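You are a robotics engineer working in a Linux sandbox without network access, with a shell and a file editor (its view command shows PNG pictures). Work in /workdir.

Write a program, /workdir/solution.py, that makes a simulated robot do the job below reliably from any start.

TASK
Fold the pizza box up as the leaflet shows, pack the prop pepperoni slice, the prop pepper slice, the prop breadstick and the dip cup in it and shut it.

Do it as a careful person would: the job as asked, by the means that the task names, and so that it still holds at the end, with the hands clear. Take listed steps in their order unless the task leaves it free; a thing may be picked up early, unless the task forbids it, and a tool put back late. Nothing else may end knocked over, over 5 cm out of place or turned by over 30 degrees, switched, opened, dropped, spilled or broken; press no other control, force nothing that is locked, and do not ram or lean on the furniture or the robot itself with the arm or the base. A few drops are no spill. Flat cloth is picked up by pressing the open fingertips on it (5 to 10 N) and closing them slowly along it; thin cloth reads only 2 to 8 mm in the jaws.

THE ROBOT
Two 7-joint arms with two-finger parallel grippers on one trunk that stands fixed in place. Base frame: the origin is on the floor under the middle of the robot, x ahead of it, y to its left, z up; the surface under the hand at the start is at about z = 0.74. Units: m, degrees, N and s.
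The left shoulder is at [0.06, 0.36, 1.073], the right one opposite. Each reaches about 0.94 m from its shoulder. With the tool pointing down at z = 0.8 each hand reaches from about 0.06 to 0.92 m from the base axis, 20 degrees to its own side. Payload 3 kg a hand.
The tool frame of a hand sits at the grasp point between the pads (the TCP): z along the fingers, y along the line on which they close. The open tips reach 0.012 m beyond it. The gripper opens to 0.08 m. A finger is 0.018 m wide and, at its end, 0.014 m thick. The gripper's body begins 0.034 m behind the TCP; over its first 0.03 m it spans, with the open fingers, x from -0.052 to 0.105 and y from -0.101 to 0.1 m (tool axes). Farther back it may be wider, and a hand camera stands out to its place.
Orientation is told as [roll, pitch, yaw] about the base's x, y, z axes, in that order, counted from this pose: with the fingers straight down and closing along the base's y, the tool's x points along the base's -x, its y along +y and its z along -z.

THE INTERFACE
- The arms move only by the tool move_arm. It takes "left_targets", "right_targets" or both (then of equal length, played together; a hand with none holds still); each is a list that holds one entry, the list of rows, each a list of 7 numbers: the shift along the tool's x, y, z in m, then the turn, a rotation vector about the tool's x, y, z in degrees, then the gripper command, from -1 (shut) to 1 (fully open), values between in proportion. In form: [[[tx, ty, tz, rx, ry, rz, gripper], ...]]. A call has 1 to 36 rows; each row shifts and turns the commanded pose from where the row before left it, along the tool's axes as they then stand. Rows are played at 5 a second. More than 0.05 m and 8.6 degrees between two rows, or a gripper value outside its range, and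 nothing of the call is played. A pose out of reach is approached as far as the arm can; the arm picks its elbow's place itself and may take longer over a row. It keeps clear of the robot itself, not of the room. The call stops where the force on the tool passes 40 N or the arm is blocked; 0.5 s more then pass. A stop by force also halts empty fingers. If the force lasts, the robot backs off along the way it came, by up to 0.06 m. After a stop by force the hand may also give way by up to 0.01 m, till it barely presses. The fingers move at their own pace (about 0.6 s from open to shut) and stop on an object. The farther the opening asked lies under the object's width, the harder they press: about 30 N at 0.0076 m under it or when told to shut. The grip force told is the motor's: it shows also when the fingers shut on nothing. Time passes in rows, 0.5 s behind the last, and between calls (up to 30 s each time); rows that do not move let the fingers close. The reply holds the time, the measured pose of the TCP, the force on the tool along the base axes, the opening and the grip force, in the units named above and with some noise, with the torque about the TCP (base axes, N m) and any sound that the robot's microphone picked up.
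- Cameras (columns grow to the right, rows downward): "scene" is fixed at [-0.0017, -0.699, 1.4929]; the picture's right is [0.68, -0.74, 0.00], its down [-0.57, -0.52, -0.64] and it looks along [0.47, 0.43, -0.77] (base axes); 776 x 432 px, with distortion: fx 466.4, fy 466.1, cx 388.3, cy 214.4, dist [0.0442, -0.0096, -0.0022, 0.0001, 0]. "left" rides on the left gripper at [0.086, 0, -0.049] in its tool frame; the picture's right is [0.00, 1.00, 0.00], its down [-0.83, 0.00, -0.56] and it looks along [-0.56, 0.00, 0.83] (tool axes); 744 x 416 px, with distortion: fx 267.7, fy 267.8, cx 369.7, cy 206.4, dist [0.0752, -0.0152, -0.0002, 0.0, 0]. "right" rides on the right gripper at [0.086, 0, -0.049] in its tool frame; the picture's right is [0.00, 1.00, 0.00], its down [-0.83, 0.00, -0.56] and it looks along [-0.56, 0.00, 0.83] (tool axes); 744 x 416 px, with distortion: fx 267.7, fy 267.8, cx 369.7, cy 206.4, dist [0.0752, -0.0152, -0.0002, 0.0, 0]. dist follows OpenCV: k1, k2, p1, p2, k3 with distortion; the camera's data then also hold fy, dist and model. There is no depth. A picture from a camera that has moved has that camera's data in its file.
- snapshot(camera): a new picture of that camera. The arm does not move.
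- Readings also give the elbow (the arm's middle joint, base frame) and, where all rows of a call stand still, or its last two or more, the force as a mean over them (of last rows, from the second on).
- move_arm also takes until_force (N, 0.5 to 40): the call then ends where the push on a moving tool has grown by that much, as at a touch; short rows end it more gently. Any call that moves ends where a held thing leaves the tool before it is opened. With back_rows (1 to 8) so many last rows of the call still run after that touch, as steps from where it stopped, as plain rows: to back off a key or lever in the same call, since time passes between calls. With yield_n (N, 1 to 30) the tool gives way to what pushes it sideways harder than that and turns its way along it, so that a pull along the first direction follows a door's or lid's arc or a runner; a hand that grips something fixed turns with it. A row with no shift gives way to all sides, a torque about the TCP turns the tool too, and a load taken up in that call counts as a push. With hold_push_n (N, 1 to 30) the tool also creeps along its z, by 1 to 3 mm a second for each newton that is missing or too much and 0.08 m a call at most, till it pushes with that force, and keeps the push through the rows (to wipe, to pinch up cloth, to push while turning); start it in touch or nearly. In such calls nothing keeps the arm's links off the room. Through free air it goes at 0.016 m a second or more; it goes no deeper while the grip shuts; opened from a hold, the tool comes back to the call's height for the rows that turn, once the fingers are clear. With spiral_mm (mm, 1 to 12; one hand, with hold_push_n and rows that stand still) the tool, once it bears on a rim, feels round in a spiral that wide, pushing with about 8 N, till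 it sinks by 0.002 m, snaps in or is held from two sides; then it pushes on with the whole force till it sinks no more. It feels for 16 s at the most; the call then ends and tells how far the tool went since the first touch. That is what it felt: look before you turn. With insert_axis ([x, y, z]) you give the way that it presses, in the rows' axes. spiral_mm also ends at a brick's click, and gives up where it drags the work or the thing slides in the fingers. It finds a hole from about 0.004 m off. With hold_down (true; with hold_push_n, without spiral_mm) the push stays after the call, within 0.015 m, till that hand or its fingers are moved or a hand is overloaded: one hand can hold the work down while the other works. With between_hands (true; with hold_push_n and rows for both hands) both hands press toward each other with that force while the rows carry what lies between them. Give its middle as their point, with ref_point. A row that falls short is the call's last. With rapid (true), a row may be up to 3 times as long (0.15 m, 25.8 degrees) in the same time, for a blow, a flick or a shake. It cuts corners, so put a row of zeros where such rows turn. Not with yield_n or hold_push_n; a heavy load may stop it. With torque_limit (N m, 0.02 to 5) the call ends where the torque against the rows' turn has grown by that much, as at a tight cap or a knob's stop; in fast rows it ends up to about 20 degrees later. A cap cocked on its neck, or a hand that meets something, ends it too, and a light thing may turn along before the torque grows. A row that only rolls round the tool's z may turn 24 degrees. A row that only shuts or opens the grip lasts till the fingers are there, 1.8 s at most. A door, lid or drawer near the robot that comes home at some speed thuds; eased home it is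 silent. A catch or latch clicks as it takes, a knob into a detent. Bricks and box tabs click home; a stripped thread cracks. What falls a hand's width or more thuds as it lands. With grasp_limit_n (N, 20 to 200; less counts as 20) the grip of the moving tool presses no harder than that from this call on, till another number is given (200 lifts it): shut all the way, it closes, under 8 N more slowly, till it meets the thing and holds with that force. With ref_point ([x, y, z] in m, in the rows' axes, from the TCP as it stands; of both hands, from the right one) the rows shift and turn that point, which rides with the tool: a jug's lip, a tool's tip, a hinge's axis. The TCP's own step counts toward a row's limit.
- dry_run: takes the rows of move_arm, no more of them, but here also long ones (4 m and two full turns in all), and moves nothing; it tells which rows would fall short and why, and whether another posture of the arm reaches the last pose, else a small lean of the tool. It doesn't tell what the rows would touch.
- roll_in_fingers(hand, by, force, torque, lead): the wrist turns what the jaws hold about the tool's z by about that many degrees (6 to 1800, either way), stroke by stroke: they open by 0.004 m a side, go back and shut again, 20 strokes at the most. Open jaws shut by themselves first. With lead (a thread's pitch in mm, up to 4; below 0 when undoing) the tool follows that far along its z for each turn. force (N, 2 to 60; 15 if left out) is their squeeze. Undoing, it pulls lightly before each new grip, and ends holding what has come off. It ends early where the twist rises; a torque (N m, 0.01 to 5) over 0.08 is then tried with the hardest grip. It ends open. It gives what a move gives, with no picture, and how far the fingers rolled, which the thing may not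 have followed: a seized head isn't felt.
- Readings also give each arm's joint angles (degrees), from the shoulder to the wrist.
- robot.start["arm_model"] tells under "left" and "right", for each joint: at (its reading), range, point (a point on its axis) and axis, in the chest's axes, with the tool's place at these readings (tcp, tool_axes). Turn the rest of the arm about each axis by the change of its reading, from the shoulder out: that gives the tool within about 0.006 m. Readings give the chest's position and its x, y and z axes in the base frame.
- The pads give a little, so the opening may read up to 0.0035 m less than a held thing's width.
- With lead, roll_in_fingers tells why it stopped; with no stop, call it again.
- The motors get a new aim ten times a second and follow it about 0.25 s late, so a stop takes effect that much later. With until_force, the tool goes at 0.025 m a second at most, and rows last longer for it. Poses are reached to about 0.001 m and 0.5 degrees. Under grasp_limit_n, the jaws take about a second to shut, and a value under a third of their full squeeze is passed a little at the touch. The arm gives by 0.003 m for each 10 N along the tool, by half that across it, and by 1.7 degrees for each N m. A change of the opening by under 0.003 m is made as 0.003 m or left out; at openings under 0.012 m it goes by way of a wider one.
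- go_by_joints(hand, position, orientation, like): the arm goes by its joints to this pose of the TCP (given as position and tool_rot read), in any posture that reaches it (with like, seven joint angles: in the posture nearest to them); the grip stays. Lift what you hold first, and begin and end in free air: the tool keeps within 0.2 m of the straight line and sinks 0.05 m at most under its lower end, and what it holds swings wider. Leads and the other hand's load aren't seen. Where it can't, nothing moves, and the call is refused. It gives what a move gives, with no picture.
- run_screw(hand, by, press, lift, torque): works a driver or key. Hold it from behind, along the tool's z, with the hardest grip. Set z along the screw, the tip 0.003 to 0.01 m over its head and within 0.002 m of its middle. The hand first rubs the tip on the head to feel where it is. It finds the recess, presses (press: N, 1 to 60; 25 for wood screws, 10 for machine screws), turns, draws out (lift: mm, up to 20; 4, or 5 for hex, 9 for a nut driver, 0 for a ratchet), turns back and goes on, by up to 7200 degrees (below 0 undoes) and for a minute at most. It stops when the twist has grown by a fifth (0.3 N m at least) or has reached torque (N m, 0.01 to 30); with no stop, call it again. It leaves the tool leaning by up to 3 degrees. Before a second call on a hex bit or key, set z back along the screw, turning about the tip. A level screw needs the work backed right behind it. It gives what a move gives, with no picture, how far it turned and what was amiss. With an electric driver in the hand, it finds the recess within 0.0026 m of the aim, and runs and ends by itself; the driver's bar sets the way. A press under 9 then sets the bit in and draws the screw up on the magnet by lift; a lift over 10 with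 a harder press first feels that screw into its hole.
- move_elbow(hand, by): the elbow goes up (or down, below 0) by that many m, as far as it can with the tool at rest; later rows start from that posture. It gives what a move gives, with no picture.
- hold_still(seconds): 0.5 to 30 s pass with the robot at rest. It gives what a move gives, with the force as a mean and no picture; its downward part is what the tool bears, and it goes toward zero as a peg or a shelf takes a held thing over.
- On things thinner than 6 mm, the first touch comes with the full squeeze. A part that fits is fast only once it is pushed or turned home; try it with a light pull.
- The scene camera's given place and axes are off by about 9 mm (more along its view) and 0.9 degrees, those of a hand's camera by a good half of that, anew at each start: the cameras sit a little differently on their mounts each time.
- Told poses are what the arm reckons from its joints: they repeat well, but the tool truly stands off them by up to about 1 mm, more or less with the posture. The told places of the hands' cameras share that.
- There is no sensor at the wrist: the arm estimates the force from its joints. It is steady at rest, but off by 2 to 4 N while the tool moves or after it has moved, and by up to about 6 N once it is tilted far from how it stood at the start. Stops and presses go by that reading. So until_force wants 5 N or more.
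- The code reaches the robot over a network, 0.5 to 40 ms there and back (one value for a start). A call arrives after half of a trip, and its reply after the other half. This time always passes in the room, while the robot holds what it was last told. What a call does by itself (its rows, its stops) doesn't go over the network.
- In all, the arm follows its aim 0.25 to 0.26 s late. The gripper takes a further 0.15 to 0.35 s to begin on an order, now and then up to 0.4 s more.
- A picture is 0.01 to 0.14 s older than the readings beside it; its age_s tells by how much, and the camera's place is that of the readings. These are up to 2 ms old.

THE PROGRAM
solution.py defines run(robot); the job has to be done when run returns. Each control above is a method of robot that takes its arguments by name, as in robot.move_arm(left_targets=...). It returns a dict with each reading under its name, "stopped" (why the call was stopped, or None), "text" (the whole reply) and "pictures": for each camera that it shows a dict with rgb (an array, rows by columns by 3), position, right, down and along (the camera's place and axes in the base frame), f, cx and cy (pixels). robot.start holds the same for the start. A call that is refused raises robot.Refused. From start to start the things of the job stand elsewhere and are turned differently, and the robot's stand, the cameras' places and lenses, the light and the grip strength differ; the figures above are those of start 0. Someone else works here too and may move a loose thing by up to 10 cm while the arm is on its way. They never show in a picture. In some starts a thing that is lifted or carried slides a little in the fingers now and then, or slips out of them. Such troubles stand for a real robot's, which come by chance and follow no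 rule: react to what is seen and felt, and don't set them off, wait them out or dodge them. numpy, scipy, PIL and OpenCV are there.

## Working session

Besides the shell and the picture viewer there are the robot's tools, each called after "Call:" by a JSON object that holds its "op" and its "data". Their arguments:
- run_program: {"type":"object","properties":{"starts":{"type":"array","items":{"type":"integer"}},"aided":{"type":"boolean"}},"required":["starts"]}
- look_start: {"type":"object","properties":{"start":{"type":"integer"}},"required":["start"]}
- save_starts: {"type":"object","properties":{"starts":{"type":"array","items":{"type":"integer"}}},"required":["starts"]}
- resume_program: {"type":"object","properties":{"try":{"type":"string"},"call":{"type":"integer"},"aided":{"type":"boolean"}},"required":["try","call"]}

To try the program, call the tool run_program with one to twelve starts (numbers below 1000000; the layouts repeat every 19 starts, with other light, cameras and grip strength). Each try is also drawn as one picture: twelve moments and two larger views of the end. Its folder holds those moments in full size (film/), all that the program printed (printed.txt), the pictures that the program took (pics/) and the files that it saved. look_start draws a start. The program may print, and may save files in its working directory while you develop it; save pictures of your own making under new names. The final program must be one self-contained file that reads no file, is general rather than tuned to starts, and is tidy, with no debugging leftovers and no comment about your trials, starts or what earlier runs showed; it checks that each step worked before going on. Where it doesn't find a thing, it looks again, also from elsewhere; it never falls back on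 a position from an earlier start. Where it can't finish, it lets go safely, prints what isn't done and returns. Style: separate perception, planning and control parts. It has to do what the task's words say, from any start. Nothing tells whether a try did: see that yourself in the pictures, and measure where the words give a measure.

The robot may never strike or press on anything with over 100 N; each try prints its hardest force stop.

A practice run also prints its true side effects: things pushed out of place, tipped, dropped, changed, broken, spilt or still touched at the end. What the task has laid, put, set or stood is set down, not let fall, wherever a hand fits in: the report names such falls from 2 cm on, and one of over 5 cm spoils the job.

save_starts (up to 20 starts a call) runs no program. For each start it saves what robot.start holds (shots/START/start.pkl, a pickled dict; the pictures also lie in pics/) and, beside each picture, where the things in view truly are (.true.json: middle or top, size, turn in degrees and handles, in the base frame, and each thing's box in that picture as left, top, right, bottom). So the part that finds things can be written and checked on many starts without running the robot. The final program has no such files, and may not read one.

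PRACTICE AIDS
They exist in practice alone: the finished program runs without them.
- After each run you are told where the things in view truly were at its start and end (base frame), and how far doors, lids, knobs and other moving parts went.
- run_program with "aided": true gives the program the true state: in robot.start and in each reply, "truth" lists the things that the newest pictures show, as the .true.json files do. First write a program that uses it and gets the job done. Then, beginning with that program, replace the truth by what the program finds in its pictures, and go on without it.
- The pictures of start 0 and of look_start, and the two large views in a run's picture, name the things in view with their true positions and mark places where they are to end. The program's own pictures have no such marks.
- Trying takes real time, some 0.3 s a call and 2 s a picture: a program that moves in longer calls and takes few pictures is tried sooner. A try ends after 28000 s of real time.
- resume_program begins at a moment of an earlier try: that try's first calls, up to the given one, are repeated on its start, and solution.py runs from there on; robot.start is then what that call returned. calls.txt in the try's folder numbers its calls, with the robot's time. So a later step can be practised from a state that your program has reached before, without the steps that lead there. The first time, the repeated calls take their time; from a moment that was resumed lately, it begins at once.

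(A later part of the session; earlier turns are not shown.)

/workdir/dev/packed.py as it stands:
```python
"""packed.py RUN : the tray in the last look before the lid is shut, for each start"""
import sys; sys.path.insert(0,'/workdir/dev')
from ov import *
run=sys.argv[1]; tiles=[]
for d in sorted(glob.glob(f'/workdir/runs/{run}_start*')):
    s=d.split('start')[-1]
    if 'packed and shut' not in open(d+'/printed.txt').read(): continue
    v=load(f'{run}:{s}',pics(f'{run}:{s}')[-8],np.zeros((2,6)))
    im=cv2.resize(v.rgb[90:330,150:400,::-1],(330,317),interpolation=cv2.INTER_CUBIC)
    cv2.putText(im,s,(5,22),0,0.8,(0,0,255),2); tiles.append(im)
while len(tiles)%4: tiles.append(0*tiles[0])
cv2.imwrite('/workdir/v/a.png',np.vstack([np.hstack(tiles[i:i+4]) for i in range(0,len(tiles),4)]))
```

Call:
{"op": "run_program", "data": {"starts": [190,191,192,195,196,197,199,200,202,204,206,208]}}

```text
start 190: the program ran to its end; ended at 997 s after 526 calls; force stops 0; side effects: none; picture: runs/117_start190/film.png
truly, at the start (base frame, m): pizza box middle [0.455, -0.199, 0.741], turned 151.0 degrees; prop pepperoni slice middle [0.455, 0.226, 0.751], turned 161.0 degrees; pizza box inside top [0.455, -0.201, 0.743], turned 151.0 degrees; prop pepper slice middle [0.678, 0.069, 0.751], turned 87.0 degrees; prop breadstick middle [0.653, 0.162, 0.751], turned 122.0 degrees; dip cup middle [0.371, 0.108, 0.753], turned -60.0 degrees; pizza box back wall middle [0.395, -0.305, 0.741], turned to -0.0 degrees (shut 90.0, open 0.0); pizza box left side middle [0.557, -0.257, 0.741], turned to 0.0 degrees (shut 90.0, open 0.0); pizza box left back ear middle [0.497, -0.363, 0.741], turned to 0.0 degrees (shut 90.0, open 0.0); pizza box right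 side middle [0.353, -0.141, 0.741], turned to 0.0 degrees (shut 90.0, open 0.0); pizza box front wall middle [0.516, -0.093, 0.741], turned to -0.0 degrees (shut 90.0, open 0.0); pizza box right back ear middle [0.294, -0.247, 0.741], turned to 0.0 degrees (shut 90.0, open 0.0); pizza box inner wall middle [0.544, -0.043, 0.741], turned to 0.0 degrees (shut 90.0, open 0.0); pizza box left front ear middle [0.618, -0.15, 0.741], turned to -0.0 degrees (shut 90.0, open 0.0); pizza box lid middle [0.338, -0.407, 0.741], turned to 0.0 degrees (shut 90.0, open 0.0); pizza box wall top middle [0.53, -0.067, 0.741], turned to -0.0 degrees (shut 90.0, open 0.0)
truly, at the end (base frame, m): pizza box wall top middle [0.487, 0.189, 0.793], turned to 86.3 degrees (shut 90.0, open 0.0); pizza box right front ear middle [0.424, 0.187, 0.767], turned to 89.6 degrees (shut 90.0, open 0.0); pizza box front wall middle [0.486, 0.192, 0.767], turned to 89.4 degrees (shut 90.0, open 0.0); pizza box inner wall middle [0.487, 0.185, 0.768], turned to 92.9 degrees (shut 90.0, open 0.0); pizza box lid flap middle [0.487, 0.181, 0.765], turned to 88.1 degrees (shut 90.0, open 0.0); pizza box lid middle [0.489, 0.09, 0.789], turned to 92.1 degrees (shut 90.0, open 0.0); pizza box right lid wing middle [0.404, 0.091, 0.769], turned to 95.0 degrees (shut 90.0, open 0.0); pizza box right side middle [0.397, 0.093, 0.767], turned to 89.4 degrees (shut 90.0, open 0.0); pizza box left side middle [0.581, 0.098, 0.767], turned to 89.5 degrees (shut 90.0, open 0.0); pizza box right back ear middle [0.429, 0.0, 0.767], turned to 89.6 degrees (shut 90.0, open 0.0); pizza box back wall middle [0.492, -0.001, 0.767], turned to 90.0 degrees (shut 90.0, open 0.0)
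truly, parts that move: pizza box back wall turns from 90 (shut) to 0 (open) degrees: -0 at the start, -0.9 to 90.5 on the way, 90 at the end; pizza box left side turns from 90 (shut) to 0 (open) degrees: 0 at the start, 0 to 146.8 on the way, 89.5 at the end; pizza box left back ear turns from 90 (shut) to 0 (open) degrees: 0 at the start, -27.9 to 150.9 on the way, 89.6 at the end; pizza box right side turns from 90 (shut) to 0 (open) degrees: 0 at the start, 0 to 142.9 on the way, 89.4 at the end; pizza box front wall turns from 90 (shut) to 0 (open) degrees: -0 at the start, -0 to 91 on the way, 89.4 at the end; pizza box right back ear turns from 90 (shut) to 0 (open) degrees: 0 at the start, -18.7 to 149.8 on the way, 89.6 at the end; pizza box inner wall turns from 90 (shut) to 0 (open) degrees: 0 at the start, 0 to 106 on the way, 92.9 at the end; pizza box left front ear turns from 90 (shut) to 0 (open) degrees: -0 at the start, -27.9 to 148.6 on the way, 89.6 at the end
The box is folded, packed and shut.

start 191: the program ran to its end; ended at 931 s after 479 calls; force stops 0; side effects: none; picture: runs/117_start191/film.png
truly, at the start (base frame, m): pizza box middle [0.555, -0.224, 0.741], turned 174.0 degrees; prop pepperoni slice middle [0.566, 0.167, 0.751], turned 0.0 degrees; pizza box inside top [0.554, -0.226, 0.743], turned 174.0 degrees; prop pepper slice middle [0.709, 0.087, 0.751], turned -121.0 degrees; prop breadstick middle [0.54, 0.056, 0.751], turned -166.0 degrees; dip cup middle [0.737, 0.233, 0.753], turned -179.0 degrees; pizza box right side middle [0.438, -0.213, 0.741], turned to 0.0 degrees (shut 90.0, open 0.0); pizza box right front ear middle [0.45, -0.091, 0.741], turned to -0.0 degrees (shut 90.0, open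 0.0); pizza box right back ear middle [0.426, -0.334, 0.741], turned to 0.0 degrees (shut 90.0, open 0.0); pizza box front wall middle [0.567, -0.103, 0.741], turned to -0.0 degrees (shut 90.0, open 0.0); pizza box back wall middle [0.542, -0.346, 0.741], turned to -0.0 degrees (shut 90.0, open 0.0); pizza box wall top middle [0.57, -0.074, 0.741], turned to -0.0 degrees (shut 90.0, open 0.0); pizza box inner wall middle [0.573, -0.046, 0.741], turned to 0.0 degrees (shut 90.0, open 0.0); pizza box left side middle [0.671, -0.236, 0.741], turned to 0.0 degrees (shut 90.0, open 0.0); pizza box left front ear middle [0.683, -0.114, 0.741], turned to -0.0 degrees (shut 90.0, open 0.0); pizza box left back ear middle [0.659, -0.357, 0.741], turned to 0.0 degrees (shut 90.0, open 0.0)
truly, at the end (base frame, m): pizza box middle [0.489, 0.096, 0.741], turned -177.0 degrees; pizza box wall top middle [0.485, 0.189, 0.793], turned to 86.0 degrees (shut 90.0, open 0.0); pizza box right front ear middle [0.422, 0.186, 0.767], turned to 89.6 degrees (shut 90.0, open 0.0); pizza box front wall middle [0.484, 0.193, 0.767], turned to 89.5 degrees (shut 90.0, open 0.0); pizza box inner wall middle [0.485, 0.185, 0.768], turned to 93.2 degrees (shut 90.0, open 0.0); pizza box lid flap middle [0.485, 0.181, 0.765], turned to 85.5 degrees (shut 90.0, open 0.0); pizza box lid middle [0.489, 0.089, 0.789], turned to 94.3 degrees (shut 90.0, open 0.0); pizza box right side middle [0.397, 0.092, 0.767], turned to 89.6 degrees (shut 90.0, open 0.0); pizza box right lid wing middle [0.404, 0.088, 0.769], turned to 95.7 degrees (shut 90.0, open 0.0); pizza box left side middle [0.581, 0.1, 0.767], turned to 89.6 degrees (shut 90.0, open 0.0); pizza box right back ear middle [0.43, 0.0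, 0.767], turned to 89.5 degrees (shut 90.0, open 0.0); pizza box back wall middle [0.494, -0.002, 0.767], turned to 87.7 degrees (shut 90.0, open 0.0)
truly, parts that move: pizza box right side turns from 90 (shut) to 0 (open) degrees: 0 at the start, 0 to 142.7 on the way, 89.6 at the end; pizza box right front ear turns from 90 (shut) to 0 (open) degrees: -0 at the start, -18.1 to 147.7 on the way, 89.6 at the end; pizza box right back ear turns from 90 (shut) to 0 (open) degrees: 0 at the start, -18 to 149.7 on the way, 89.5 at the end; pizza box front wall turns from 90 (shut) to 0 (open) degrees: -0 at the start, -0 to 91.2 on the way, 89.5 at the end; pizza box back wall turns from 90 (shut) to 0 (open) degrees: -0 at the start, -0.8 to 90.5 on the way, 87.7 at the end; pizza box wall top turns from 90 (shut) to 0 (open) degrees: -0 at the start, -0 to 98 on the way, 86 at the end; pizza box inner wall turns from 90 (shut) to 0 (open) degrees: 0 at the start, 0 to 107.3 on the way, 93.2 at the end; pizza box left side turns from 90 (shut) to 0 (open) degrees: 0 at the start, 0 to 146.6 on the way, 89.6 at the end
The box is folded, packed and shut.

start 192: the program ran to its end; ended at 923 s after 486 calls; force stops 0; side effects: none; picture: runs/117_start192/film.png
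truly, at the start (base frame, m): pizza box middle [0.619, -0.096, 0.741], turned 175.0 degrees; prop pepperoni slice middle [0.863, 0.255, 0.751], turned -178.0 degrees; pizza box inside top [0.619, -0.098, 0.743], turned 175.0 degrees; prop pepper slice middle [0.635, 0.196, 0.751], turned -89.0 degrees; prop breadstick middle [0.702, 0.346, 0.751], turned 120.0 degrees; dip cup middle [0.475, 0.231, 0.753], turned 51.0 degrees; pizza box right side middle [0.502, -0.086, 0.741], turned to 0.0 degrees (shut 90.0, open 0.0); pizza box back wall middle [0.609, -0.218, 0.741], turned to -0.0 degrees (shut 90.0, open 0.0); pizza box right back ear middle [0.493, -0.208, 0.741], turned to 0.0 degrees (shut 90.0, open 0.0); pizza box front wall middle [0.629, 0.026, 0.741], turned to -0.0 degrees (shut 90.0, open 0.0); pizza box left side middle [0.736, -0.105, 0.741], turned to 0.0 degrees (shut 90.0, open 0.0); pizza box right front ear middle [0.512, 0.036, 0.741], turned to -0.0 degrees (shut 90.0, open 0.0); pizza box wall top middle [0.631, 0.055, 0.741], turned to -0.0 degrees (shut 90.0, open 0.0); pizza box left back ear middle [0.726, -0.227, 0.741], turned to 0.0 degrees (shut 90.0, open 0.0); pizza box inner wall middle [0.633, 0.083, 0.741], turned to 0.0 degrees (shut 90.0, open 0.0); pizza box lid middle [0.6, -0.334, 0.741], turned to 0.0 degrees (shut 90.0, open 0.0)
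truly, at the end (base frame, m): pizza box wall top middle [0.486, 0.186, 0.793], turned to 84.8 degrees (shut 90.0, open 0.0); pizza box right front ear middle [0.423, 0.184, 0.767], turned to 89.6 degrees (shut 90.0, open 0.0); pizza box front wall middle [0.485, 0.189, 0.767], turned to 89.5 degrees (shut 90.0, open 0.0); pizza box inner wall middle [0.486, 0.182, 0.768], turned to 94.3 degrees (shut 90.0, open 0.0); pizza box lid flap middle [0.486, 0.178, 0.765], turned to 87.3 degrees (shut 90.0, open 0.0); pizza box lid middle [0.487, 0.087, 0.789], turned to 92.8 degrees (shut 90.0, open 0.0); pizza box right lid wing middle [0.402, 0.088, 0.769], turned to 94.7 degrees (shut 90.0, open 0.0); pizza box right side middle [0.396, 0.09, 0.767], turned to 89.5 degrees (shut 90.0, open 0.0); pizza box left side middle [0.579, 0.094, 0.767], turned to 89.5 degrees (shut 90.0, open 0.0); pizza box right back ear middle [0.426, -0.002, 0.767], turned to 89.6 degrees (shut 90.0, open 0.0); pizza box back wall middle [0.489, -0.005, 0.767], turned to 89.3 degrees (shut 90.0, open 0.0)
truly, parts that move: pizza box right side turns from 90 (shut) to 0 (open) degrees: 0 at the start, 0 to 142.3 on the way, 89.5 at the end; pizza box back wall turns from 90 (shut) to 0 (open) degrees: -0 at the start, -0.8 to 90.5 on the way, 89.3 at the end; pizza box right back ear turns from 90 (shut) to 0 (open) degrees: 0 at the start, -17.2 to 150.9 on the way, 89.6 at the end; pizza box front wall turns from 90 (shut) to 0 (open) degrees: -0 at the start, -0 to 91.2 on the way, 89.5 at the end; pizza box left side turns from 90 (shut) to 0 (open) degrees: 0 at the start, -0.1 to 146.7 on the way, 89.5 at the end; pizza box right front ear turns from 90 (shut) to 0 (open) degrees: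 -0 at the start, -17.2 to 148.8 on the way, 89.6 at the end; pizza box wall top turns from 90 (shut) to 0 (open) degrees: -0 at the start, -0.1 to 97.9 on the way, 84.8 at the end; pizza box left back ear turns from 90 (shut) to 0 (open) degrees: 0 at the start, -27.9 to 147.9 on the way, 89.6 at the end
The box is folded, packed and shut.

start 195: the program ran to its end; ended at 1026 s after 553 calls; force stops 0; side effects: none; picture: runs/117_start195/film.png
truly, at the start (base frame, m): pizza box middle [0.52, -0.373, 0.741], turned 148.0 degrees; prop pepperoni slice middle [0.62, 0.169, 0.751], turned 20.0 degrees; pizza box inside top [0.519, -0.375, 0.743], turned 148.0 degrees; prop pepper slice middle [0.586, -0.094, 0.751], turned -122.0 degrees; prop breadstick middle [0.442, 0.077, 0.751], turned 30.0 degrees; dip cup middle [0.687, 0.046, 0.753], turned 55.0 degrees; pizza box right side middle [0.42, -0.312, 0.741], turned to 0.0 degrees (shut 90.0, open 0.0); pizza box right back ear middle [0.356, -0.415, 0.741], turned to 0.0 degrees (shut 90.0, open 0.0); pizza box back wall middle [0.456, -0.477, 0.741], turned to -0.0 degrees (shut 90.0, open 0.0); pizza box right front ear middle [0.484, -0.208, 0.741], turned to -0.0 degrees (shut 90.0, open 0.0); pizza box front wall middle [0.584, -0.269, 0.741], turned to -0.0 degrees (shut 90.0, open 0.0); pizza box left side middle [0.619, -0.435, 0.741], turned to 0.0 degrees (shut 90.0, open 0.0); pizza box wall top middle [0.599, -0.245, 0.741], turned to -0.0 degrees (shut 90.0, open 0.0); pizza box left back ear middle [0.555, -0.538, 0.741], turned to 0.0 degrees (shut 90.0, open 0.0); pizza box right lid wing middle [0.301, -0.524, 0.741], turned to 0.0 degrees (shut 90.0, open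 0.0); pizza box lid middle [0.394, -0.577, 0.741], turned to 0.0 degrees (shut 90.0, open 0.0)
truly, at the end (base frame, m): pizza box middle [0.489, 0.091, 0.741], turned -179.0 degrees; pizza box wall top middle [0.487, 0.185, 0.793], turned to 84.8 degrees (shut 90.0, open 0.0); pizza box right front ear middle [0.424, 0.183, 0.767], turned to 89.6 degrees (shut 90.0, open 0.0); pizza box front wall middle [0.487, 0.188, 0.767], turned to 89.5 degrees (shut 90.0, open 0.0); pizza box inner wall middle [0.487, 0.181, 0.768], turned to 94.4 degrees (shut 90.0, open 0.0); pizza box lid flap middle [0.487, 0.176, 0.766], turned to 85.7 degrees (shut 90.0, open 0.0); pizza box lid middle [0.489, 0.084, 0.79], turned to 94.1 degrees (shut 90.0, open 0.0); pizza box right side middle [0.397, 0.089, 0.767], turned to 89.6 degrees (shut 90.0, open 0.0); pizza box right lid wing middle [0.404, 0.085, 0.769], turned to 94.2 degrees (shut 90.0, open 0.0); pizza box left lid wing middle [0.575, 0.089, 0.769], turned to 94.3 degrees (shut 90.0, open 0.0); pizza box left side middle [0.581, 0.093, 0.767], turned to 89.6 degrees (shut 90.0, open 0.0); pizza box right back ear middle [0.428, -0.004, 0.767], turned to 89.5 degrees (shut 90.0, open 0.0); pizza box back wall middle [0.492, -0.006, 0.767], turned to 87.7 degrees (shut 90.0, open 0.0)
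truly, parts that move: pizza box right side turns from 90 (shut) to 0 (open) degrees: 0 at the start, -0.1 to 142.4 on the way, 89.6 at the end; pizza box right back ear turns from 90 (shut) to 0 (open) degrees: 0 at the start, -17.4 to 151.1 on the way, 89.5 at the end; pizza box back wall turns from 90 (shut) to 0 (open) degrees: -0 at the start, -0.9 to 90.5 on the way, 87.7 at the end; pizza box right front ear turns from 90 (shut) to 0 (open) degrees: -0 at the start, -17.5 to 150.5 on the way, 89.6 at the end; pizza box front wall turns from 90 (shut) to 0 (open) degrees: -0 at the start, -0 to 91.2 on the way, 89.5 at the end; pizza box left side turns from 90 (shut) to 0 (open) degrees: 0 at the start, 0 to 146.6 on the way, 89.6 at the end; pizza box wall top turns from 90 (shut) to 0 (open) degrees: -0 at the start, -0 to 97.9 on the way, 84.8 at the end; pizza box left back ear turns from 90 (shut) to 0 (open) degrees: 0 at the start, -27.9 to 149.6 on the way, 89.4 at the end
clear the props away: the prop is not where it was seen
The box is folded, packed and shut.

start 196: the program ran to its end; ended at 1045 s after 555 calls; force stops 0; side effects: none; picture: runs/117_start196/film.png
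truly, at the start (base frame, m): pizza box middle [0.645, -0.218, 0.741], turned 179.0 degrees; prop pepperoni slice middle [0.489, 0.01, 0.751], turned -38.0 degrees; pizza box inside top [0.645, -0.22, 0.743], turned 179.0 degrees; prop pepper slice middle [0.884, 0.08, 0.751], turned -9.0 degrees; prop breadstick middle [0.602, 0.091, 0.751], turned 55.0 degrees; dip cup middle [0.72, 0.073, 0.753], turned -36.0 degrees; pizza box back wall middle [0.643, -0.34, 0.741], turned to -0.0 degrees (shut 90.0, open 0.0); pizza box right side middle [0.528, -0.216, 0.741], turned to 0.0 degrees (shut 90.0, open 0.0); pizza box right back ear middle [0.526, -0.338, 0.741], turned to 0.0 degrees (shut 90.0, open 0.0); pizza box left side middle [0.762, -0.22, 0.741], turned to 0.0 degrees (shut 90.0, open 0.0); pizza box left back ear middle [0.76, -0.342, 0.741], turned to 0.0 degrees (shut 90.0, open 0.0); pizza box front wall middle [0.647, -0.096, 0.741], turned to -0.0 degrees (shut 90.0, open 0.0); pizza box lid middle [0.641, -0.457, 0.741], turned to 0.0 degrees (shut 90.0, open 0.0); leaflet middle [0.912, -0.292, 0.873], turned -99.0 degrees; pizza box right front ear middle [0.53, -0.094, 0.741], turned to -0.0 degrees (shut 90.0, open 0.0); pizza box right lid wing middle [0.534, -0.459, 0.741], turned to 0.0 degrees (shut 90.0, open 0.0)
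truly, at the end (base frame, m): pizza box middle [0.49, 0.094, 0.741], turned -179.0 degrees; pizza box wall top middle [0.488, 0.187, 0.793], turned to 84.2 degrees (shut 90.0, open 0.0); pizza box right front ear middle [0.425, 0.185, 0.767], turned to 89.6 degrees (shut 90.0, open 0.0); pizza box front wall middle [0.488, 0.19, 0.767], turned to 89.5 degrees (shut 90.0, open 0.0); pizza box inner wall middle [0.488, 0.183, 0.768], turned to 95.0 degrees (shut 90.0, open 0.0); pizza box lid flap middle [0.488, 0.179, 0.765], turned to 85.4 degrees (shut 90.0, open 0.0); pizza box lid middle [0.49, 0.086, 0.789], turned to 94.4 degrees (shut 90.0, open 0.0); pizza box right side middle [0.398, 0.091, 0.767], turned to 89.7 degrees (shut 90.0, open 0.0); pizza box right lid wing middle [0.404, 0.087, 0.769], turned to 93.7 degrees (shut 90.0, open 0.0); pizza box left side middle [0.582, 0.096, 0.767], turned to 89.6 degrees (shut 90.0, open 0.0); pizza box right back ear middle [0.429, -0.001, 0.767], turned to 89.5 degrees (shut 90.0, open 0.0); pizza box back wall middle [0.492, -0.004, 0.767], turned to 87.7 degrees (shut 90.0, open 0.0)
truly, parts that move: pizza box back wall turns from 90 (shut) to 0 (open) degrees: -0 at the start, -0.8 to 90.5 on the way, 87.7 at the end; pizza box right side turns from 90 (shut) to 0 (open) degrees: 0 at the start, 0 to 142.5 on the way, 89.7 at the end; pizza box right back ear turns from 90 (shut) to 0 (open) degrees: 0 at the start, -17.7 to 148.8 on the way, 89.5 at the end; pizza box left side turns from 90 (shut) to 0 (open) degrees: 0 at the start, 0 to 146.7 on the way, 89.6 at the end; pizza box left back ear turns from 90 (shut) to 0 (open) degrees: 0 at the start, -27.9 to 147.3 on the way, 89.4 at the end; pizza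 box front wall turns from 90 (shut) to 0 (open) degrees: -0 at the start, -0 to 91.2 on the way, 89.5 at the end; pizza box lid turns from 90 (shut) to 0 (open) degrees: 0 at the start, -1.6 to 94.4 on the way, 94.4 at the end; pizza box right front ear turns from 90 (shut) to 0 (open) degrees: -0 at the start, -17.7 to 148.3 on the way, 89.6 at the end
The box is folded, packed and shut.

start 197: the program ran to its end; ended at 904 s after 471 calls; force stops 0; side effects: none; picture: runs/117_start197/film.png
truly, at the start (base frame, m): pizza box middle [0.631, -0.15, 0.741], turned -178.0 degrees; prop pepperoni slice middle [0.604, 0.209, 0.751], turned -155.0 degrees; pizza box inside top [0.631, -0.152, 0.743], turned -178.0 degrees; prop pepper slice middle [0.715, 0.134, 0.751], turned -155.0 degrees; prop breadstick middle [0.464, 0.268, 0.751], turned 82.0 degrees; dip cup middle [0.711, 0.286, 0.753], turned -162.0 degrees; pizza box back wall middle [0.635, -0.272, 0.741], turned to -0.0 degrees (shut 90.0, open 0.0); pizza box right side middle [0.514, -0.154, 0.741], turned to 0.0 degrees (shut 90.0, open 0.0); pizza box right back ear middle [0.518, -0.276, 0.741], turned to 0.0 degrees (shut 90.0, open 0.0); pizza box left side middle [0.748, -0.146, 0.741], turned to 0.0 degrees (shut 90.0, open 0.0); pizza box left back ear middle [0.752, -0.268, 0.741], turned to 0.0 degrees (shut 90.0, open 0.0); pizza box front wall middle [0.627, -0.028, 0.741], turned to -0.0 degrees (shut 90.0, open 0.0); pizza box lid middle [0.639, -0.389, 0.741], turned to 0.0 degrees (shut 90.0, open 0.0); pizza box right front ear middle [0.51, -0.031, 0.741], turned to -0.0 degrees (shut 90.0, open 0.0); pizza box right lid wing middle [0.532, -0.396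, 0.741], turned to 0.0 degrees (shut 90.0, open 0.0); pizza box wall top middle [0.626, 0.001, 0.741], turned to -0.0 degrees (shut 90.0, open 0.0)
truly, at the end (base frame, m): pizza box middle [0.489, 0.095, 0.741], turned -178.0 degrees; pizza box wall top middle [0.485, 0.189, 0.793], turned to 85.6 degrees (shut 90.0, open 0.0); pizza box front wall middle [0.485, 0.192, 0.767], turned to 89.5 degrees (shut 90.0, open 0.0); pizza box inner wall middle [0.485, 0.185, 0.768], turned to 93.6 degrees (shut 90.0, open 0.0); pizza box lid flap middle [0.485, 0.18, 0.765], turned to 85.4 degrees (shut 90.0, open 0.0); pizza box lid middle [0.489, 0.088, 0.789], turned to 94.4 degrees (shut 90.0, open 0.0); pizza box right side middle [0.397, 0.091, 0.767], turned to 89.6 degrees (shut 90.0, open 0.0); pizza box right lid wing middle [0.404, 0.087, 0.769], turned to 95.7 degrees (shut 90.0, open 0.0); pizza box left side middle [0.581, 0.099, 0.767], turned to 89.6 degrees (shut 90.0, open 0.0); pizza box right back ear middle [0.43, -0.001, 0.767], turned to 89.5 degrees (shut 90.0, open 0.0); pizza box back wall middle [0.493, -0.002, 0.767], turned to 87.7 degrees (shut 90.0, open 0.0)
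truly, parts that move: pizza box back wall turns from 90 (shut) to 0 (open) degrees: -0 at the start, -0.9 to 90.5 on the way, 87.7 at the end; pizza box right side turns from 90 (shut) to 0 (open) degrees: 0 at the start, 0 to 143.3 on the way, 89.6 at the end; pizza box right back ear turns from 90 (shut) to 0 (open) degrees: 0 at the start, -19.8 to 150.7 on the way, 89.5 at the end; pizza box left side turns from 90 (shut) to 0 (open) degrees: 0 at the start, 0 to 146.2 on the way, 89.6 at the end; pizza box left back ear turns from 90 (shut) to 0 (open) degrees: 0 at the start, -27.8 to 150.4 on the way, 89.4 at the end; pizza box front wall turns from 90 (shut) to 0 (open) degrees: -0 at the start, -0 to 91.2 on the way, 89.5 at the end; pizza box lid turns from 90 (shut) to 0 (open) degrees: 0 at the start, -1.6 to 94.4 on the way, 94.4 at the end; pizza box right front ear turns from 90 (shut) to 0 (open) degrees: -0 at the start, -19.8 to 149.7 on the way, 89.6 at the end
clear the props away: the prop is not where it was seen
The box is folded, packed and shut.

start 199: the program ran to its end; ended at 986 s after 516 calls; force stops 0; side effects: none; picture: runs/117_start199/film.png
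truly, at the start (base frame, m): pizza box middle [0.561, -0.149, 0.741], turned -148.0 degrees; prop pepperoni slice middle [0.809, 0.056, 0.751], turned -153.0 degrees; pizza box inside top [0.562, -0.15, 0.743], turned -148.0 degrees; prop pepper slice middle [0.699, 0.054, 0.751], turned -107.0 degrees; prop breadstick middle [0.699, 0.206, 0.751], turned -41.0 degrees; dip cup middle [0.584, 0.103, 0.753], turned -127.0 degrees; pizza box back wall middle [0.626, -0.253, 0.741], turned to -0.0 degrees (shut 90.0, open 0.0); pizza box left front ear middle [0.595, 0.017, 0.741], turned to -0.0 degrees (shut 90.0, open 0.0); pizza box right back ear middle [0.527, -0.314, 0.741], turned to 0.0 degrees (shut 90.0, open 0.0); pizza box lid middle [0.688, -0.352, 0.741], turned to 0.0 degrees (shut 90.0, open 0.0); pizza box right lid wing middle [0.599, -0.411, 0.741], turned to 0.0 degrees (shut 90.0, open 0.0); pizza box right side middle [0.462, -0.211, 0.741], turned to 0.0 degrees (shut 90.0, open 0.0); pizza box left back ear middle [0.725, -0.19, 0.741], turned to 0.0 degrees (shut 90.0, open 0.0); pizza box inner wall middle [0.466, 0.003, 0.741], turned to 0.0 degrees (shut 90.0, open 0.0); pizza box wall top middle [0.481, -0.021, 0.741], turned to -0.0 degrees (shut 90.0, open 0.0); pizza box left lid wing middle [0.781, -0.298, 0.741], turned to 0.0 degrees (shut 90.0, open 0.0)
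truly, at the end (base frame, m): pizza box wall top middle [0.489, 0.183, 0.793], turned to 83.4 degrees (shut 90.0, open 0.0); pizza box right front ear middle [0.427, 0.181, 0.767], turned to 89.6 degrees (shut 90.0, open 0.0); pizza box front wall middle [0.489, 0.186, 0.767], turned to 89.5 degrees (shut 90.0, open 0.0); pizza box inner wall middle [0.489, 0.179, 0.768], turned to 95.7 degrees (shut 90.0, open 0.0); pizza box lid flap middle [0.489, 0.175, 0.765], turned to 88.0 degrees (shut 90.0, open 0.0); pizza box lid middle [0.491, 0.084, 0.789], turned to 92.2 degrees (shut 90.0, open 0.0); pizza box right lid wing middle [0.406, 0.085, 0.769], turned to 94.7 degrees (shut 90.0, open 0.0); pizza box right side middle [0.399, 0.087, 0.767], turned to 89.5 degrees (shut 90.0, open 0.0); pizza box left lid wing middle [0.577, 0.089, 0.769], turned to 94.8 degrees (shut 90.0, open 0.0); pizza box left side middle [0.583, 0.091, 0.767], turned to 89.5 degrees (shut 90.0, open 0.0); pizza box right back ear middle [0.43, -0.005, 0.767], turned to 89.6 degrees (shut 90.0, open 0.0); pizza box back wall middle [0.493, -0.007, 0.767], turned to 89.9 degrees (shut 90.0, open 0.0)
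truly, parts that move: pizza box back wall turns from 90 (shut) to 0 (open) degrees: -0 at the start, -0.7 to 90.5 on the way, 89.9 at the end; pizza box left front ear turns from 90 (shut) to 0 (open) degrees: -0 at the start, -27.9 to 150.5 on the way, 89.6 at the end; pizza box right back ear turns from 90 (shut) to 0 (open) degrees: 0 at the start, -17.7 to 148.4 on the way, 89.6 at the end; pizza box lid turns from 90 (shut) to 0 (open) degrees: 0 at the start, -1.6 to 92.2 on the way, 92.2 at the end; pizza box right lid wing turns from 90 (shut) to 0 (open) degrees: 0 at the start, 0 to 158.9 on the way, 94.7 at the end; pizza box right side turns from 90 (shut) to 0 (open) degrees: 0 at the start, 0 to 142.5 on the way, 89.5 at the end; pizza box left back ear turns from 90 (shut) to 0 (open) degrees: 0 at the start, -27.9 to 149.1 on the way, 89.6 at the end; pizza box inner wall turns from 90 (shut) to 0 (open) degrees: 0 at the start, 0 to 109.2 on the way, 95.7 at the end
The box is folded, packed and shut.

start 200: the program ran to its end; ended at 982 s after 511 calls; force stops 0; side effects: none; picture: runs/117_start200/film.png
truly, at the start (base frame, m): pizza box middle [0.468, -0.335, 0.741], turned -178.0 degrees; prop pepperoni slice middle [0.595, 0.032, 0.751], turned 152.0 degrees; pizza box inside top [0.468, -0.337, 0.743], turned -178.0 degrees; prop pepper slice middle [0.461, 0.044, 0.751], turned -16.0 degrees; prop breadstick middle [0.653, 0.13, 0.751], turned -54.0 degrees; dip cup middle [0.717, 0.036, 0.753], turned -40.0 degrees; pizza box right side middle [0.35, -0.339, 0.741], turned to 0.0 degrees (shut 90.0, open 0.0); pizza box front wall middle [0.463, -0.213, 0.741], turned to -0.0 degrees (shut 90.0,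 open 0.0); pizza box back wall middle [0.472, -0.457, 0.741], turned to -0.0 degrees (shut 90.0, open 0.0); pizza box right front ear middle [0.346, -0.216, 0.741], turned to -0.0 degrees (shut 90.0, open 0.0); pizza box wall top middle [0.462, -0.184, 0.741], turned to -0.0 degrees (shut 90.0, open 0.0); pizza box left side middle [0.585, -0.331, 0.741], turned to 0.0 degrees (shut 90.0, open 0.0); pizza box right back ear middle [0.355, -0.461, 0.741], turned to 0.0 degrees (shut 90.0, open 0.0); pizza box inner wall middle [0.461, -0.155, 0.741], turned to 0.0 degrees (shut 90.0, open 0.0); pizza box left front ear middle [0.58, -0.208, 0.741], turned to -0.0 degrees (shut 90.0, open 0.0); pizza box left back ear middle [0.589, -0.453, 0.741], turned to 0.0 degrees (shut 90.0, open 0.0)
truly, at the end (base frame, m): pizza box middle [0.45, 0.093, 0.741], turned -179.0 degrees; pizza box wall top middle [0.448, 0.187, 0.793], turned to 87.4 degrees (shut 90.0, open 0.0); pizza box right front ear middle [0.386, 0.185, 0.767], turned to 89.6 degrees (shut 90.0, open 0.0); pizza box front wall middle [0.448, 0.19, 0.767], turned to 89.4 degrees (shut 90.0, open 0.0); pizza box inner wall middle [0.448, 0.183, 0.768], turned to 91.7 degrees (shut 90.0, open 0.0); pizza box lid flap middle [0.448, 0.178, 0.765], turned to 85.8 degrees (shut 90.0, open 0.0); pizza box lid middle [0.45, 0.086, 0.789], turned to 94.0 degrees (shut 90.0, open 0.0); pizza box right side middle [0.358, 0.091, 0.767], turned to 89.6 degrees (shut 90.0, open 0.0); pizza box right lid wing middle [0.364, 0.088, 0.769], turned to 94.2 degrees (shut 90.0, open 0.0); pizza box left side middle [0.542, 0.095, 0.767], turned to 89.6 degrees (shut 90.0, open 0.0); pizza box right back ear middle [0.389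, -0.001, 0.767], turned to 89.7 degrees (shut 90.0, open 0.0); pizza box back wall middle [0.452, -0.004, 0.767], turned to 88.0 degrees (shut 90.0, open 0.0)
truly, parts that move: pizza box right side turns from 90 (shut) to 0 (open) degrees: 0 at the start, 0 to 142.4 on the way, 89.6 at the end; pizza box front wall turns from 90 (shut) to 0 (open) degrees: -0 at the start, -0 to 91.2 on the way, 89.4 at the end; pizza box back wall turns from 90 (shut) to 0 (open) degrees: -0 at the start, -0.7 to 90.5 on the way, 88 at the end; pizza box right front ear turns from 90 (shut) to 0 (open) degrees: -0 at the start, -17.5 to 150.3 on the way, 89.6 at the end; pizza box wall top turns from 90 (shut) to 0 (open) degrees: -0 at the start, -0 to 97.4 on the way, 87.4 at the end; pizza box left side turns from 90 (shut) to 0 (open) degrees: 0 at the start, 0 to 147.4 on the way, 89.6 at the end; pizza box right back ear turns from 90 (shut) to 0 (open) degrees: 0 at the start, -17.5 to 151.1 on the way, 89.7 at the end; pizza box inner wall turns from 90 (shut) to 0 (open) degrees: 0 at the start, 0 to 108.5 on the way, 91.7 at the end
The box is folded, packed and shut.

start 202: the program ran to its end; ended at 992 s after 522 calls; force stops 0; side effects: none; picture: runs/117_start202/film.png
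truly, at the start (base frame, m): pizza box middle [0.569, -0.284, 0.741], turned 141.0 degrees; prop pepperoni slice middle [0.519, 0.084, 0.751], turned 74.0 degrees; pizza box inside top [0.568, -0.286, 0.743], turned 141.0 degrees; prop pepper slice middle [0.689, -0.009, 0.751], turned -73.0 degrees; prop breadstick middle [0.794, 0.099, 0.751], turned -15.0 degrees; dip cup middle [0.591, 0.23, 0.753], turned -57.0 degrees; pizza box back wall middle [0.492, -0.379, 0.741], turned to -0.0 degrees (shut 90.0, open 0.0); pizza box right side middle [0.477, -0.211, 0.741], turned to 0.0 degrees (shut 90.0, open 0.0); pizza box right back ear middle [0.401, -0.306, 0.741], turned to 0.0 degrees (shut 90.0, open 0.0); pizza box left side middle [0.66, -0.358, 0.741], turned to 0.0 degrees (shut 90.0, open 0.0); pizza box left back ear middle [0.584, -0.452, 0.741], turned to 0.0 degrees (shut 90.0, open 0.0); pizza box front wall middle [0.645, -0.189, 0.741], turned to -0.0 degrees (shut 90.0, open 0.0); pizza box right front ear middle [0.554, -0.115, 0.741], turned to -0.0 degrees (shut 90.0, open 0.0); pizza box lid middle [0.419, -0.471, 0.741], turned to 0.0 degrees (shut 90.0, open 0.0); pizza box wall top middle [0.663, -0.166, 0.741], turned to -0.0 degrees (shut 90.0, open 0.0); pizza box right lid wing middle [0.333, -0.406, 0.741], turned to 0.0 degrees (shut 90.0, open 0.0)
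truly, at the end (base frame, m): pizza box middle [0.489, 0.093, 0.741], turned -178.0 degrees; pizza box wall top middle [0.486, 0.186, 0.793], turned to 84.4 degrees (shut 90.0, open 0.0); pizza box right front ear middle [0.423, 0.184, 0.767], turned to 89.6 degrees (shut 90.0, open 0.0); pizza box front wall middle [0.485, 0.19, 0.767], turned to 89.5 degrees (shut 90.0, open 0.0); pizza box inner wall middle [0.486, 0.183, 0.768], turned to 94.8 degrees (shut 90.0, open 0.0); pizza box lid flap middle [0.486, 0.178, 0.765], turned to 85.7 degrees (shut 90.0, open 0.0); pizza box lid middle [0.49, 0.086, 0.789], turned to 94.1 degrees (shut 90.0, open 0.0); pizza box right side middle [0.398, 0.089, 0.767], turned to 89.6 degrees (shut 90.0, open 0.0); pizza box right lid wing middle [0.404, 0.085, 0.769], turned to 94.4 degrees (shut 90.0, open 0.0); pizza box left side middle [0.581, 0.097, 0.767], turned to 89.6 degrees (shut 90.0, open 0.0); pizza box right back ear middle [0.43, -0.003, 0.767], turned to 89.7 degrees (shut 90.0, open 0.0); pizza box back wall middle [0.493, -0.004, 0.767], turned to 87.9 degrees (shut 90.0, open 0.0)
truly, parts that move: pizza box back wall turns from 90 (shut) to 0 (open) degrees: -0 at the start, -0.8 to 90.5 on the way, 87.9 at the end; pizza box right side turns from 90 (shut) to 0 (open) degrees: 0 at the start, 0 to 142.6 on the way, 89.6 at the end; pizza box right back ear turns from 90 (shut) to 0 (open) degrees: 0 at the start, -17.9 to 150.8 on the way, 89.7 at the end; pizza box left side turns from 90 (shut) to 0 (open) degrees: 0 at the start, -0.1 to 146.6 on the way, 89.6 at the end; pizza box left back ear turns from 90 (shut) to 0 (open) degrees: 0 at the start, -27.9 to 149.7 on the way, 89.4 at the end;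 pizza box front wall turns from 90 (shut) to 0 (open) degrees: -0 at the start, -0 to 91.1 on the way, 89.5 at the end; pizza box right front ear turns from 90 (shut) to 0 (open) degrees: -0 at the start, -18 to 148.2 on the way, 89.6 at the end; pizza box lid turns from 90 (shut) to 0 (open) degrees: 0 at the start, -1.7 to 94.1 on the way, 94.1 at the end
pack the pepperoni slice: the prop is not where it was seen
The box is folded, packed and shut.

start 204: the program ran to its end; ended at 1072 s after 578 calls; force stops 0; side effects: none; picture: runs/117_start204/film.png
truly, at the start (base frame, m): pizza box middle [0.553, -0.274, 0.741], turned -168.0 degrees; prop pepperoni slice middle [0.317, 0.085, 0.751], turned 63.0 degrees; pizza box inside top [0.553, -0.275, 0.743], turned -168.0 degrees; prop pepper slice middle [0.488, 0.118, 0.751], turned -142.0 degrees; prop breadstick middle [0.586, -0.014, 0.751], turned 108.0 degrees; dip cup middle [0.635, 0.218, 0.753], turned 138.0 degrees; pizza box right front ear middle [0.414, -0.177, 0.741], turned to -0.0 degrees (shut 90.0, open 0.0); pizza box front wall middle [0.528, -0.154, 0.741], turned to -0.0 degrees (shut 90.0, open 0.0); pizza box right side middle [0.438, -0.297, 0.741], turned to 0.0 degrees (shut 90.0, open 0.0); pizza box wall top middle [0.523, -0.126, 0.741], turned to -0.0 degrees (shut 90.0, open 0.0); pizza box inner wall middle [0.517, -0.098, 0.741], turned to 0.0 degrees (shut 90.0, open 0.0); pizza box left front ear middle [0.643, -0.13, 0.741], turned to -0.0 degrees (shut 90.0, open 0.0); pizza box left side middle [0.668, -0.25, 0.741], turned to 0.0 degrees (shut 90.0, open 0.0); pizza box right back ear middle [0.462, -0.416, 0.741], turned to 0.0 degrees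 (shut 90.0, open 0.0); pizza box back wall middle [0.577, -0.393, 0.741], turned to -0.0 degrees (shut 90.0, open 0.0); pizza box left back ear middle [0.692, -0.37, 0.741], turned to 0.0 degrees (shut 90.0, open 0.0)
truly, at the end (base frame, m): pizza box wall top middle [0.484, 0.189, 0.793], turned to 85.5 degrees (shut 90.0, open 0.0); pizza box right front ear middle [0.421, 0.186, 0.767], turned to 89.6 degrees (shut 90.0, open 0.0); pizza box front wall middle [0.483, 0.192, 0.767], turned to 89.5 degrees (shut 90.0, open 0.0); pizza box inner wall middle [0.484, 0.185, 0.768], turned to 93.6 degrees (shut 90.0, open 0.0); pizza box lid flap middle [0.484, 0.182, 0.765], turned to 88.1 degrees (shut 90.0, open 0.0); pizza box lid middle [0.488, 0.09, 0.789], turned to 92.1 degrees (shut 90.0, open 0.0); pizza box right lid wing middle [0.402, 0.09, 0.769], turned to 94.7 degrees (shut 90.0, open 0.0); pizza box right side middle [0.396, 0.092, 0.767], turned to 89.4 degrees (shut 90.0, open 0.0); pizza box left side middle [0.579, 0.099, 0.767], turned to 89.5 degrees (shut 90.0, open 0.0); pizza box right back ear middle [0.428, -0.001, 0.767], turned to 89.6 degrees (shut 90.0, open 0.0); pizza box back wall middle [0.491, -0.001, 0.767], turned to 89.9 degrees (shut 90.0, open 0.0)
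truly, parts that move: pizza box right front ear turns from 90 (shut) to 0 (open) degrees: -0 at the start, -14.3 to 147.3 on the way, 89.6 at the end; pizza box front wall turns from 90 (shut) to 0 (open) degrees: -0 at the start, -1 to 91.1 on the way, 89.5 at the end; pizza box right side turns from 90 (shut) to 0 (open) degrees: 0 at the start, 0 to 141.5 on the way, 89.4 at the end; pizza box wall top turns from 90 (shut) to 0 (open) degrees: -0 at the start, -0.1 to 98.1 on the way, 85.5 at the end; pizza box inner wall turns from 90 (shut) to 0 (open) degrees: 0 at the start, -0.1 to 109.3 on the way, 93.6 at the end; pizza box left front ear turns from 90 (shut) to 0 (open) degrees: -0 at the start, -27.9 to 148.5 on the way, 89.6 at the end; pizza box left side turns from 90 (shut) to 0 (open) degrees: 0 at the start, 0 to 146.7 on the way, 89.5 at the end; pizza box right back ear turns from 90 (shut) to 0 (open) degrees: 0 at the start, -14.3 to 150.6 on the way, 89.6 at the end
lock the front wall: the front wall does not stand
The box is folded, packed and shut.

start 206: the program ran to its end; ended at 1012 s after 539 calls; force stops 0; side effects: none; picture: runs/117_start206/film.png
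truly, at the start (base frame, m): pizza box middle [0.546, -0.208, 0.741], turned 133.0 degrees; prop pepperoni slice middle [0.568, 0.071, 0.751], turned -172.0 degrees; pizza box inside top [0.545, -0.209, 0.743], turned 133.0 degrees; prop pepper slice middle [0.686, 0.042, 0.751], turned -131.0 degrees; prop breadstick middle [0.728, 0.142, 0.751], turned -50.0 degrees; dip cup middle [0.404, -0.006, 0.753], turned 176.0 degrees; pizza box back wall middle [0.456, -0.291, 0.741], turned to -0.0 degrees (shut 90.0, open 0.0); pizza box left back ear middle [0.537, -0.376, 0.741], turned to 0.0 degrees (shut 90.0, open 0.0); pizza box left side middle [0.626, -0.293, 0.741], turned to 0.0 degrees (shut 90.0, open 0.0); pizza box right back ear middle [0.377, -0.205, 0.741], turned to 0.0 degrees (shut 90.0, open 0.0); pizza box right front ear middle [0.556, -0.038, 0.741], turned to -0.0 degrees (shut 90.0, open 0.0); pizza box right side middle [0.466, -0.122, 0.741], turned to 0.0 degrees (shut 90.0, open 0.0); pizza box lid middle [0.371, -0.371, 0.741], turned to 0.0 degrees (shut 90.0, open 0.0); pizza box front wall middle [0.635, -0.124, 0.741], turned to -0.0 degrees (shut 90.0, open 0.0); pizza box left lid wing middle [0.441, -0.451, 0.741], turned to 0.0 degrees (shut 90.0, open 0.0); pizza box right lid wing middle [0.295, -0.295, 0.741], turned to 0.0 degrees (shut 90.0, open 0.0)
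truly, at the end (base frame, m): pizza box wall top middle [0.49, 0.186, 0.793], turned to 85.8 degrees (shut 90.0, open 0.0); pizza box right front ear middle [0.427, 0.184, 0.767], turned to 89.6 degrees (shut 90.0, open 0.0); pizza box front wall middle [0.489, 0.189, 0.767], turned to 89.5 degrees (shut 90.0, open 0.0); pizza box inner wall middle [0.49, 0.182, 0.768], turned to 93.3 degrees (shut 90.0, open 0.0); pizza box lid flap middle [0.49, 0.178, 0.765], turned to 88.1 degrees (shut 90.0, open 0.0); pizza box lid middle [0.492, 0.087, 0.789], turned to 92.1 degrees (shut 90.0, open 0.0); pizza box right lid wing middle [0.407, 0.088, 0.769], turned to 95.4 degrees (shut 90.0, open 0.0); pizza box right side middle [0.4, 0.09, 0.767], turned to 89.5 degrees (shut 90.0, open 0.0); pizza box left side middle [0.583, 0.094, 0.767], turned to 89.5 degrees (shut 90.0, open 0.0); pizza box right back ear middle [0.431, -0.003, 0.767], turned to 89.6 degrees (shut 90.0, open 0.0); pizza box back wall middle [0.494, -0.005, 0.767], turned to 89.9 degrees (shut 90.0, open 0.0)
truly, parts that move: pizza box back wall turns from 90 (shut) to 0 (open) degrees: -0 at the start, -0.9 to 90.5 on the way, 89.9 at the end; pizza box left back ear turns from 90 (shut) to 0 (open) degrees: 0 at the start, -27.9 to 147.5 on the way, 89.6 at the end; pizza box left side turns from 90 (shut) to 0 (open) degrees: 0 at the start, -0.1 to 146.6 on the way, 89.5 at the end; pizza box right back ear turns from 90 (shut) to 0 (open) degrees: 0 at the start, -17.5 to 149.4 on the way, 89.6 at the end; pizza box right front ear turns from 90 (shut) to 0 (open) degrees: -0 at the start, -17.5 to 149.7 on the way, 89.6 at the end; pizza box right side turns from 90 (shut) to 0 (open) degrees: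 0 at the start, -0.1 to 142.4 on the way, 89.5 at the end; pizza box lid turns from 90 (shut) to 0 (open) degrees: 0 at the start, -1.6 to 92.1 on the way, 92.1 at the end; pizza box front wall turns from 90 (shut) to 0 (open) degrees: -0 at the start, -0 to 91.2 on the way, 89.5 at the end
The box is folded, packed and shut.

start 208: the program ran to its end; ended at 946 s after 481 calls; force stops 0; side effects: none; picture: runs/117_start208/film.png
truly, at the start (base frame, m): pizza box middle [0.524, -0.145, 0.741], turned -170.0 degrees; prop pepperoni slice middle [0.861, 0.182, 0.751], turned 161.0 degrees; pizza box inside top [0.524, -0.146, 0.743], turned -170.0 degrees; prop pepper slice middle [0.728, 0.153, 0.751], turned 60.0 degrees; prop breadstick middle [0.772, -0.083, 0.751], turned -6.0 degrees; dip cup middle [0.736, 0.028, 0.753], turned -133.0 degrees; pizza box left back ear middle [0.66, -0.245, 0.741], turned to 0.0 degrees (shut 90.0, open 0.0); pizza box back wall middle [0.545, -0.265, 0.741], turned to -0.0 degrees (shut 90.0, open 0.0); pizza box left lid wing middle [0.671, -0.365, 0.741], turned to 0.0 degrees (shut 90.0, open 0.0); pizza box lid middle [0.565, -0.38, 0.741], turned to 0.0 degrees (shut 90.0, open 0.0); pizza box left side middle [0.639, -0.125, 0.741], turned to 0.0 degrees (shut 90.0, open 0.0); pizza box right lid wing middle [0.46, -0.402, 0.741], turned to 0.0 degrees (shut 90.0, open 0.0); pizza box right back ear middle [0.43, -0.285, 0.741], turned to 0.0 degrees (shut 90.0, open 0.0); pizza box lid flap middle [0.584, -0.491, 0.741], turned to 0.0 degrees (shut 90.0, open 0.0); pizza box inner wall middle [0.493, 0.032, 0.741], turned to 0.0 degrees (shut 90.0, open 0.0); pizza box wall top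 middle [0.498, 0.004, 0.741], turned to -0.0 degrees (shut 90.0, open 0.0)
truly, at the end (base frame, m): pizza box middle [0.489, 0.095, 0.741], turned -178.0 degrees; pizza box wall top middle [0.485, 0.188, 0.793], turned to 84.4 degrees (shut 90.0, open 0.0); pizza box right front ear middle [0.422, 0.186, 0.767], turned to 89.6 degrees (shut 90.0, open 0.0); pizza box front wall middle [0.485, 0.192, 0.767], turned to 89.5 degrees (shut 90.0, open 0.0); pizza box inner wall middle [0.485, 0.184, 0.768], turned to 94.8 degrees (shut 90.0, open 0.0); pizza box lid flap middle [0.485, 0.18, 0.766], turned to 85.7 degrees (shut 90.0, open 0.0); pizza box lid middle [0.489, 0.088, 0.79], turned to 94.1 degrees (shut 90.0, open 0.0); pizza box right side middle [0.397, 0.091, 0.767], turned to 89.5 degrees (shut 90.0, open 0.0); pizza box right lid wing middle [0.404, 0.087, 0.77], turned to 94.8 degrees (shut 90.0, open 0.0); pizza box left lid wing middle [0.574, 0.094, 0.77], turned to 93.9 degrees (shut 90.0, open 0.0); pizza box left side middle [0.58, 0.098, 0.767], turned to 89.5 degrees (shut 90.0, open 0.0); pizza box right back ear middle [0.429, -0.001, 0.767], turned to 89.5 degrees (shut 90.0, open 0.0); pizza box back wall middle [0.493, -0.003, 0.767], turned to 87.7 degrees (shut 90.0, open 0.0)
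truly, parts that move: pizza box left back ear turns from 90 (shut) to 0 (open) degrees: 0 at the start, -27.9 to 147.6 on the way, 89.4 at the end; pizza box back wall turns from 90 (shut) to 0 (open) degrees: -0 at the start, -0.9 to 90.5 on the way, 87.7 at the end; pizza box left lid wing turns from 90 (shut) to 0 (open) degrees: 0 at the start, 0 to 157.7 on the way, 93.9 at the end; pizza box lid turns from 90 (shut) to 0 (open) degrees: 0 at the start, -1.6 to 94.1 on the way, 94.1 at the end; pizza box left side turns from 90 (shut) to 0 (open) degrees: 0 at the start, 0 to 146.6 on the way, 89.5 at the end; pizza box right lid wing turns from 90 (shut) to 0 (open) degrees: 0 at the start, 0 to 159.1 on the way, 94.8 at the end; pizza box right back ear turns from 90 (shut) to 0 (open) degrees: 0 at the start, -14.7 to 152.2 on the way, 89.5 at the end; pizza box lid flap turns from 90 (shut) to 0 (open) degrees: 0 at the start, -0.1 to 133.7 on the way, 85.7 at the end
The box is folded, packed and shut.
```

```bash
cd /workdir && python dev/packed.py 117 && cp v/a.png v/p117.png && python dev/packed.py 115 && cp v/a.png v/p115.png; cmp solution.py dev/final_117.py && echo same
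```

```text
same
```

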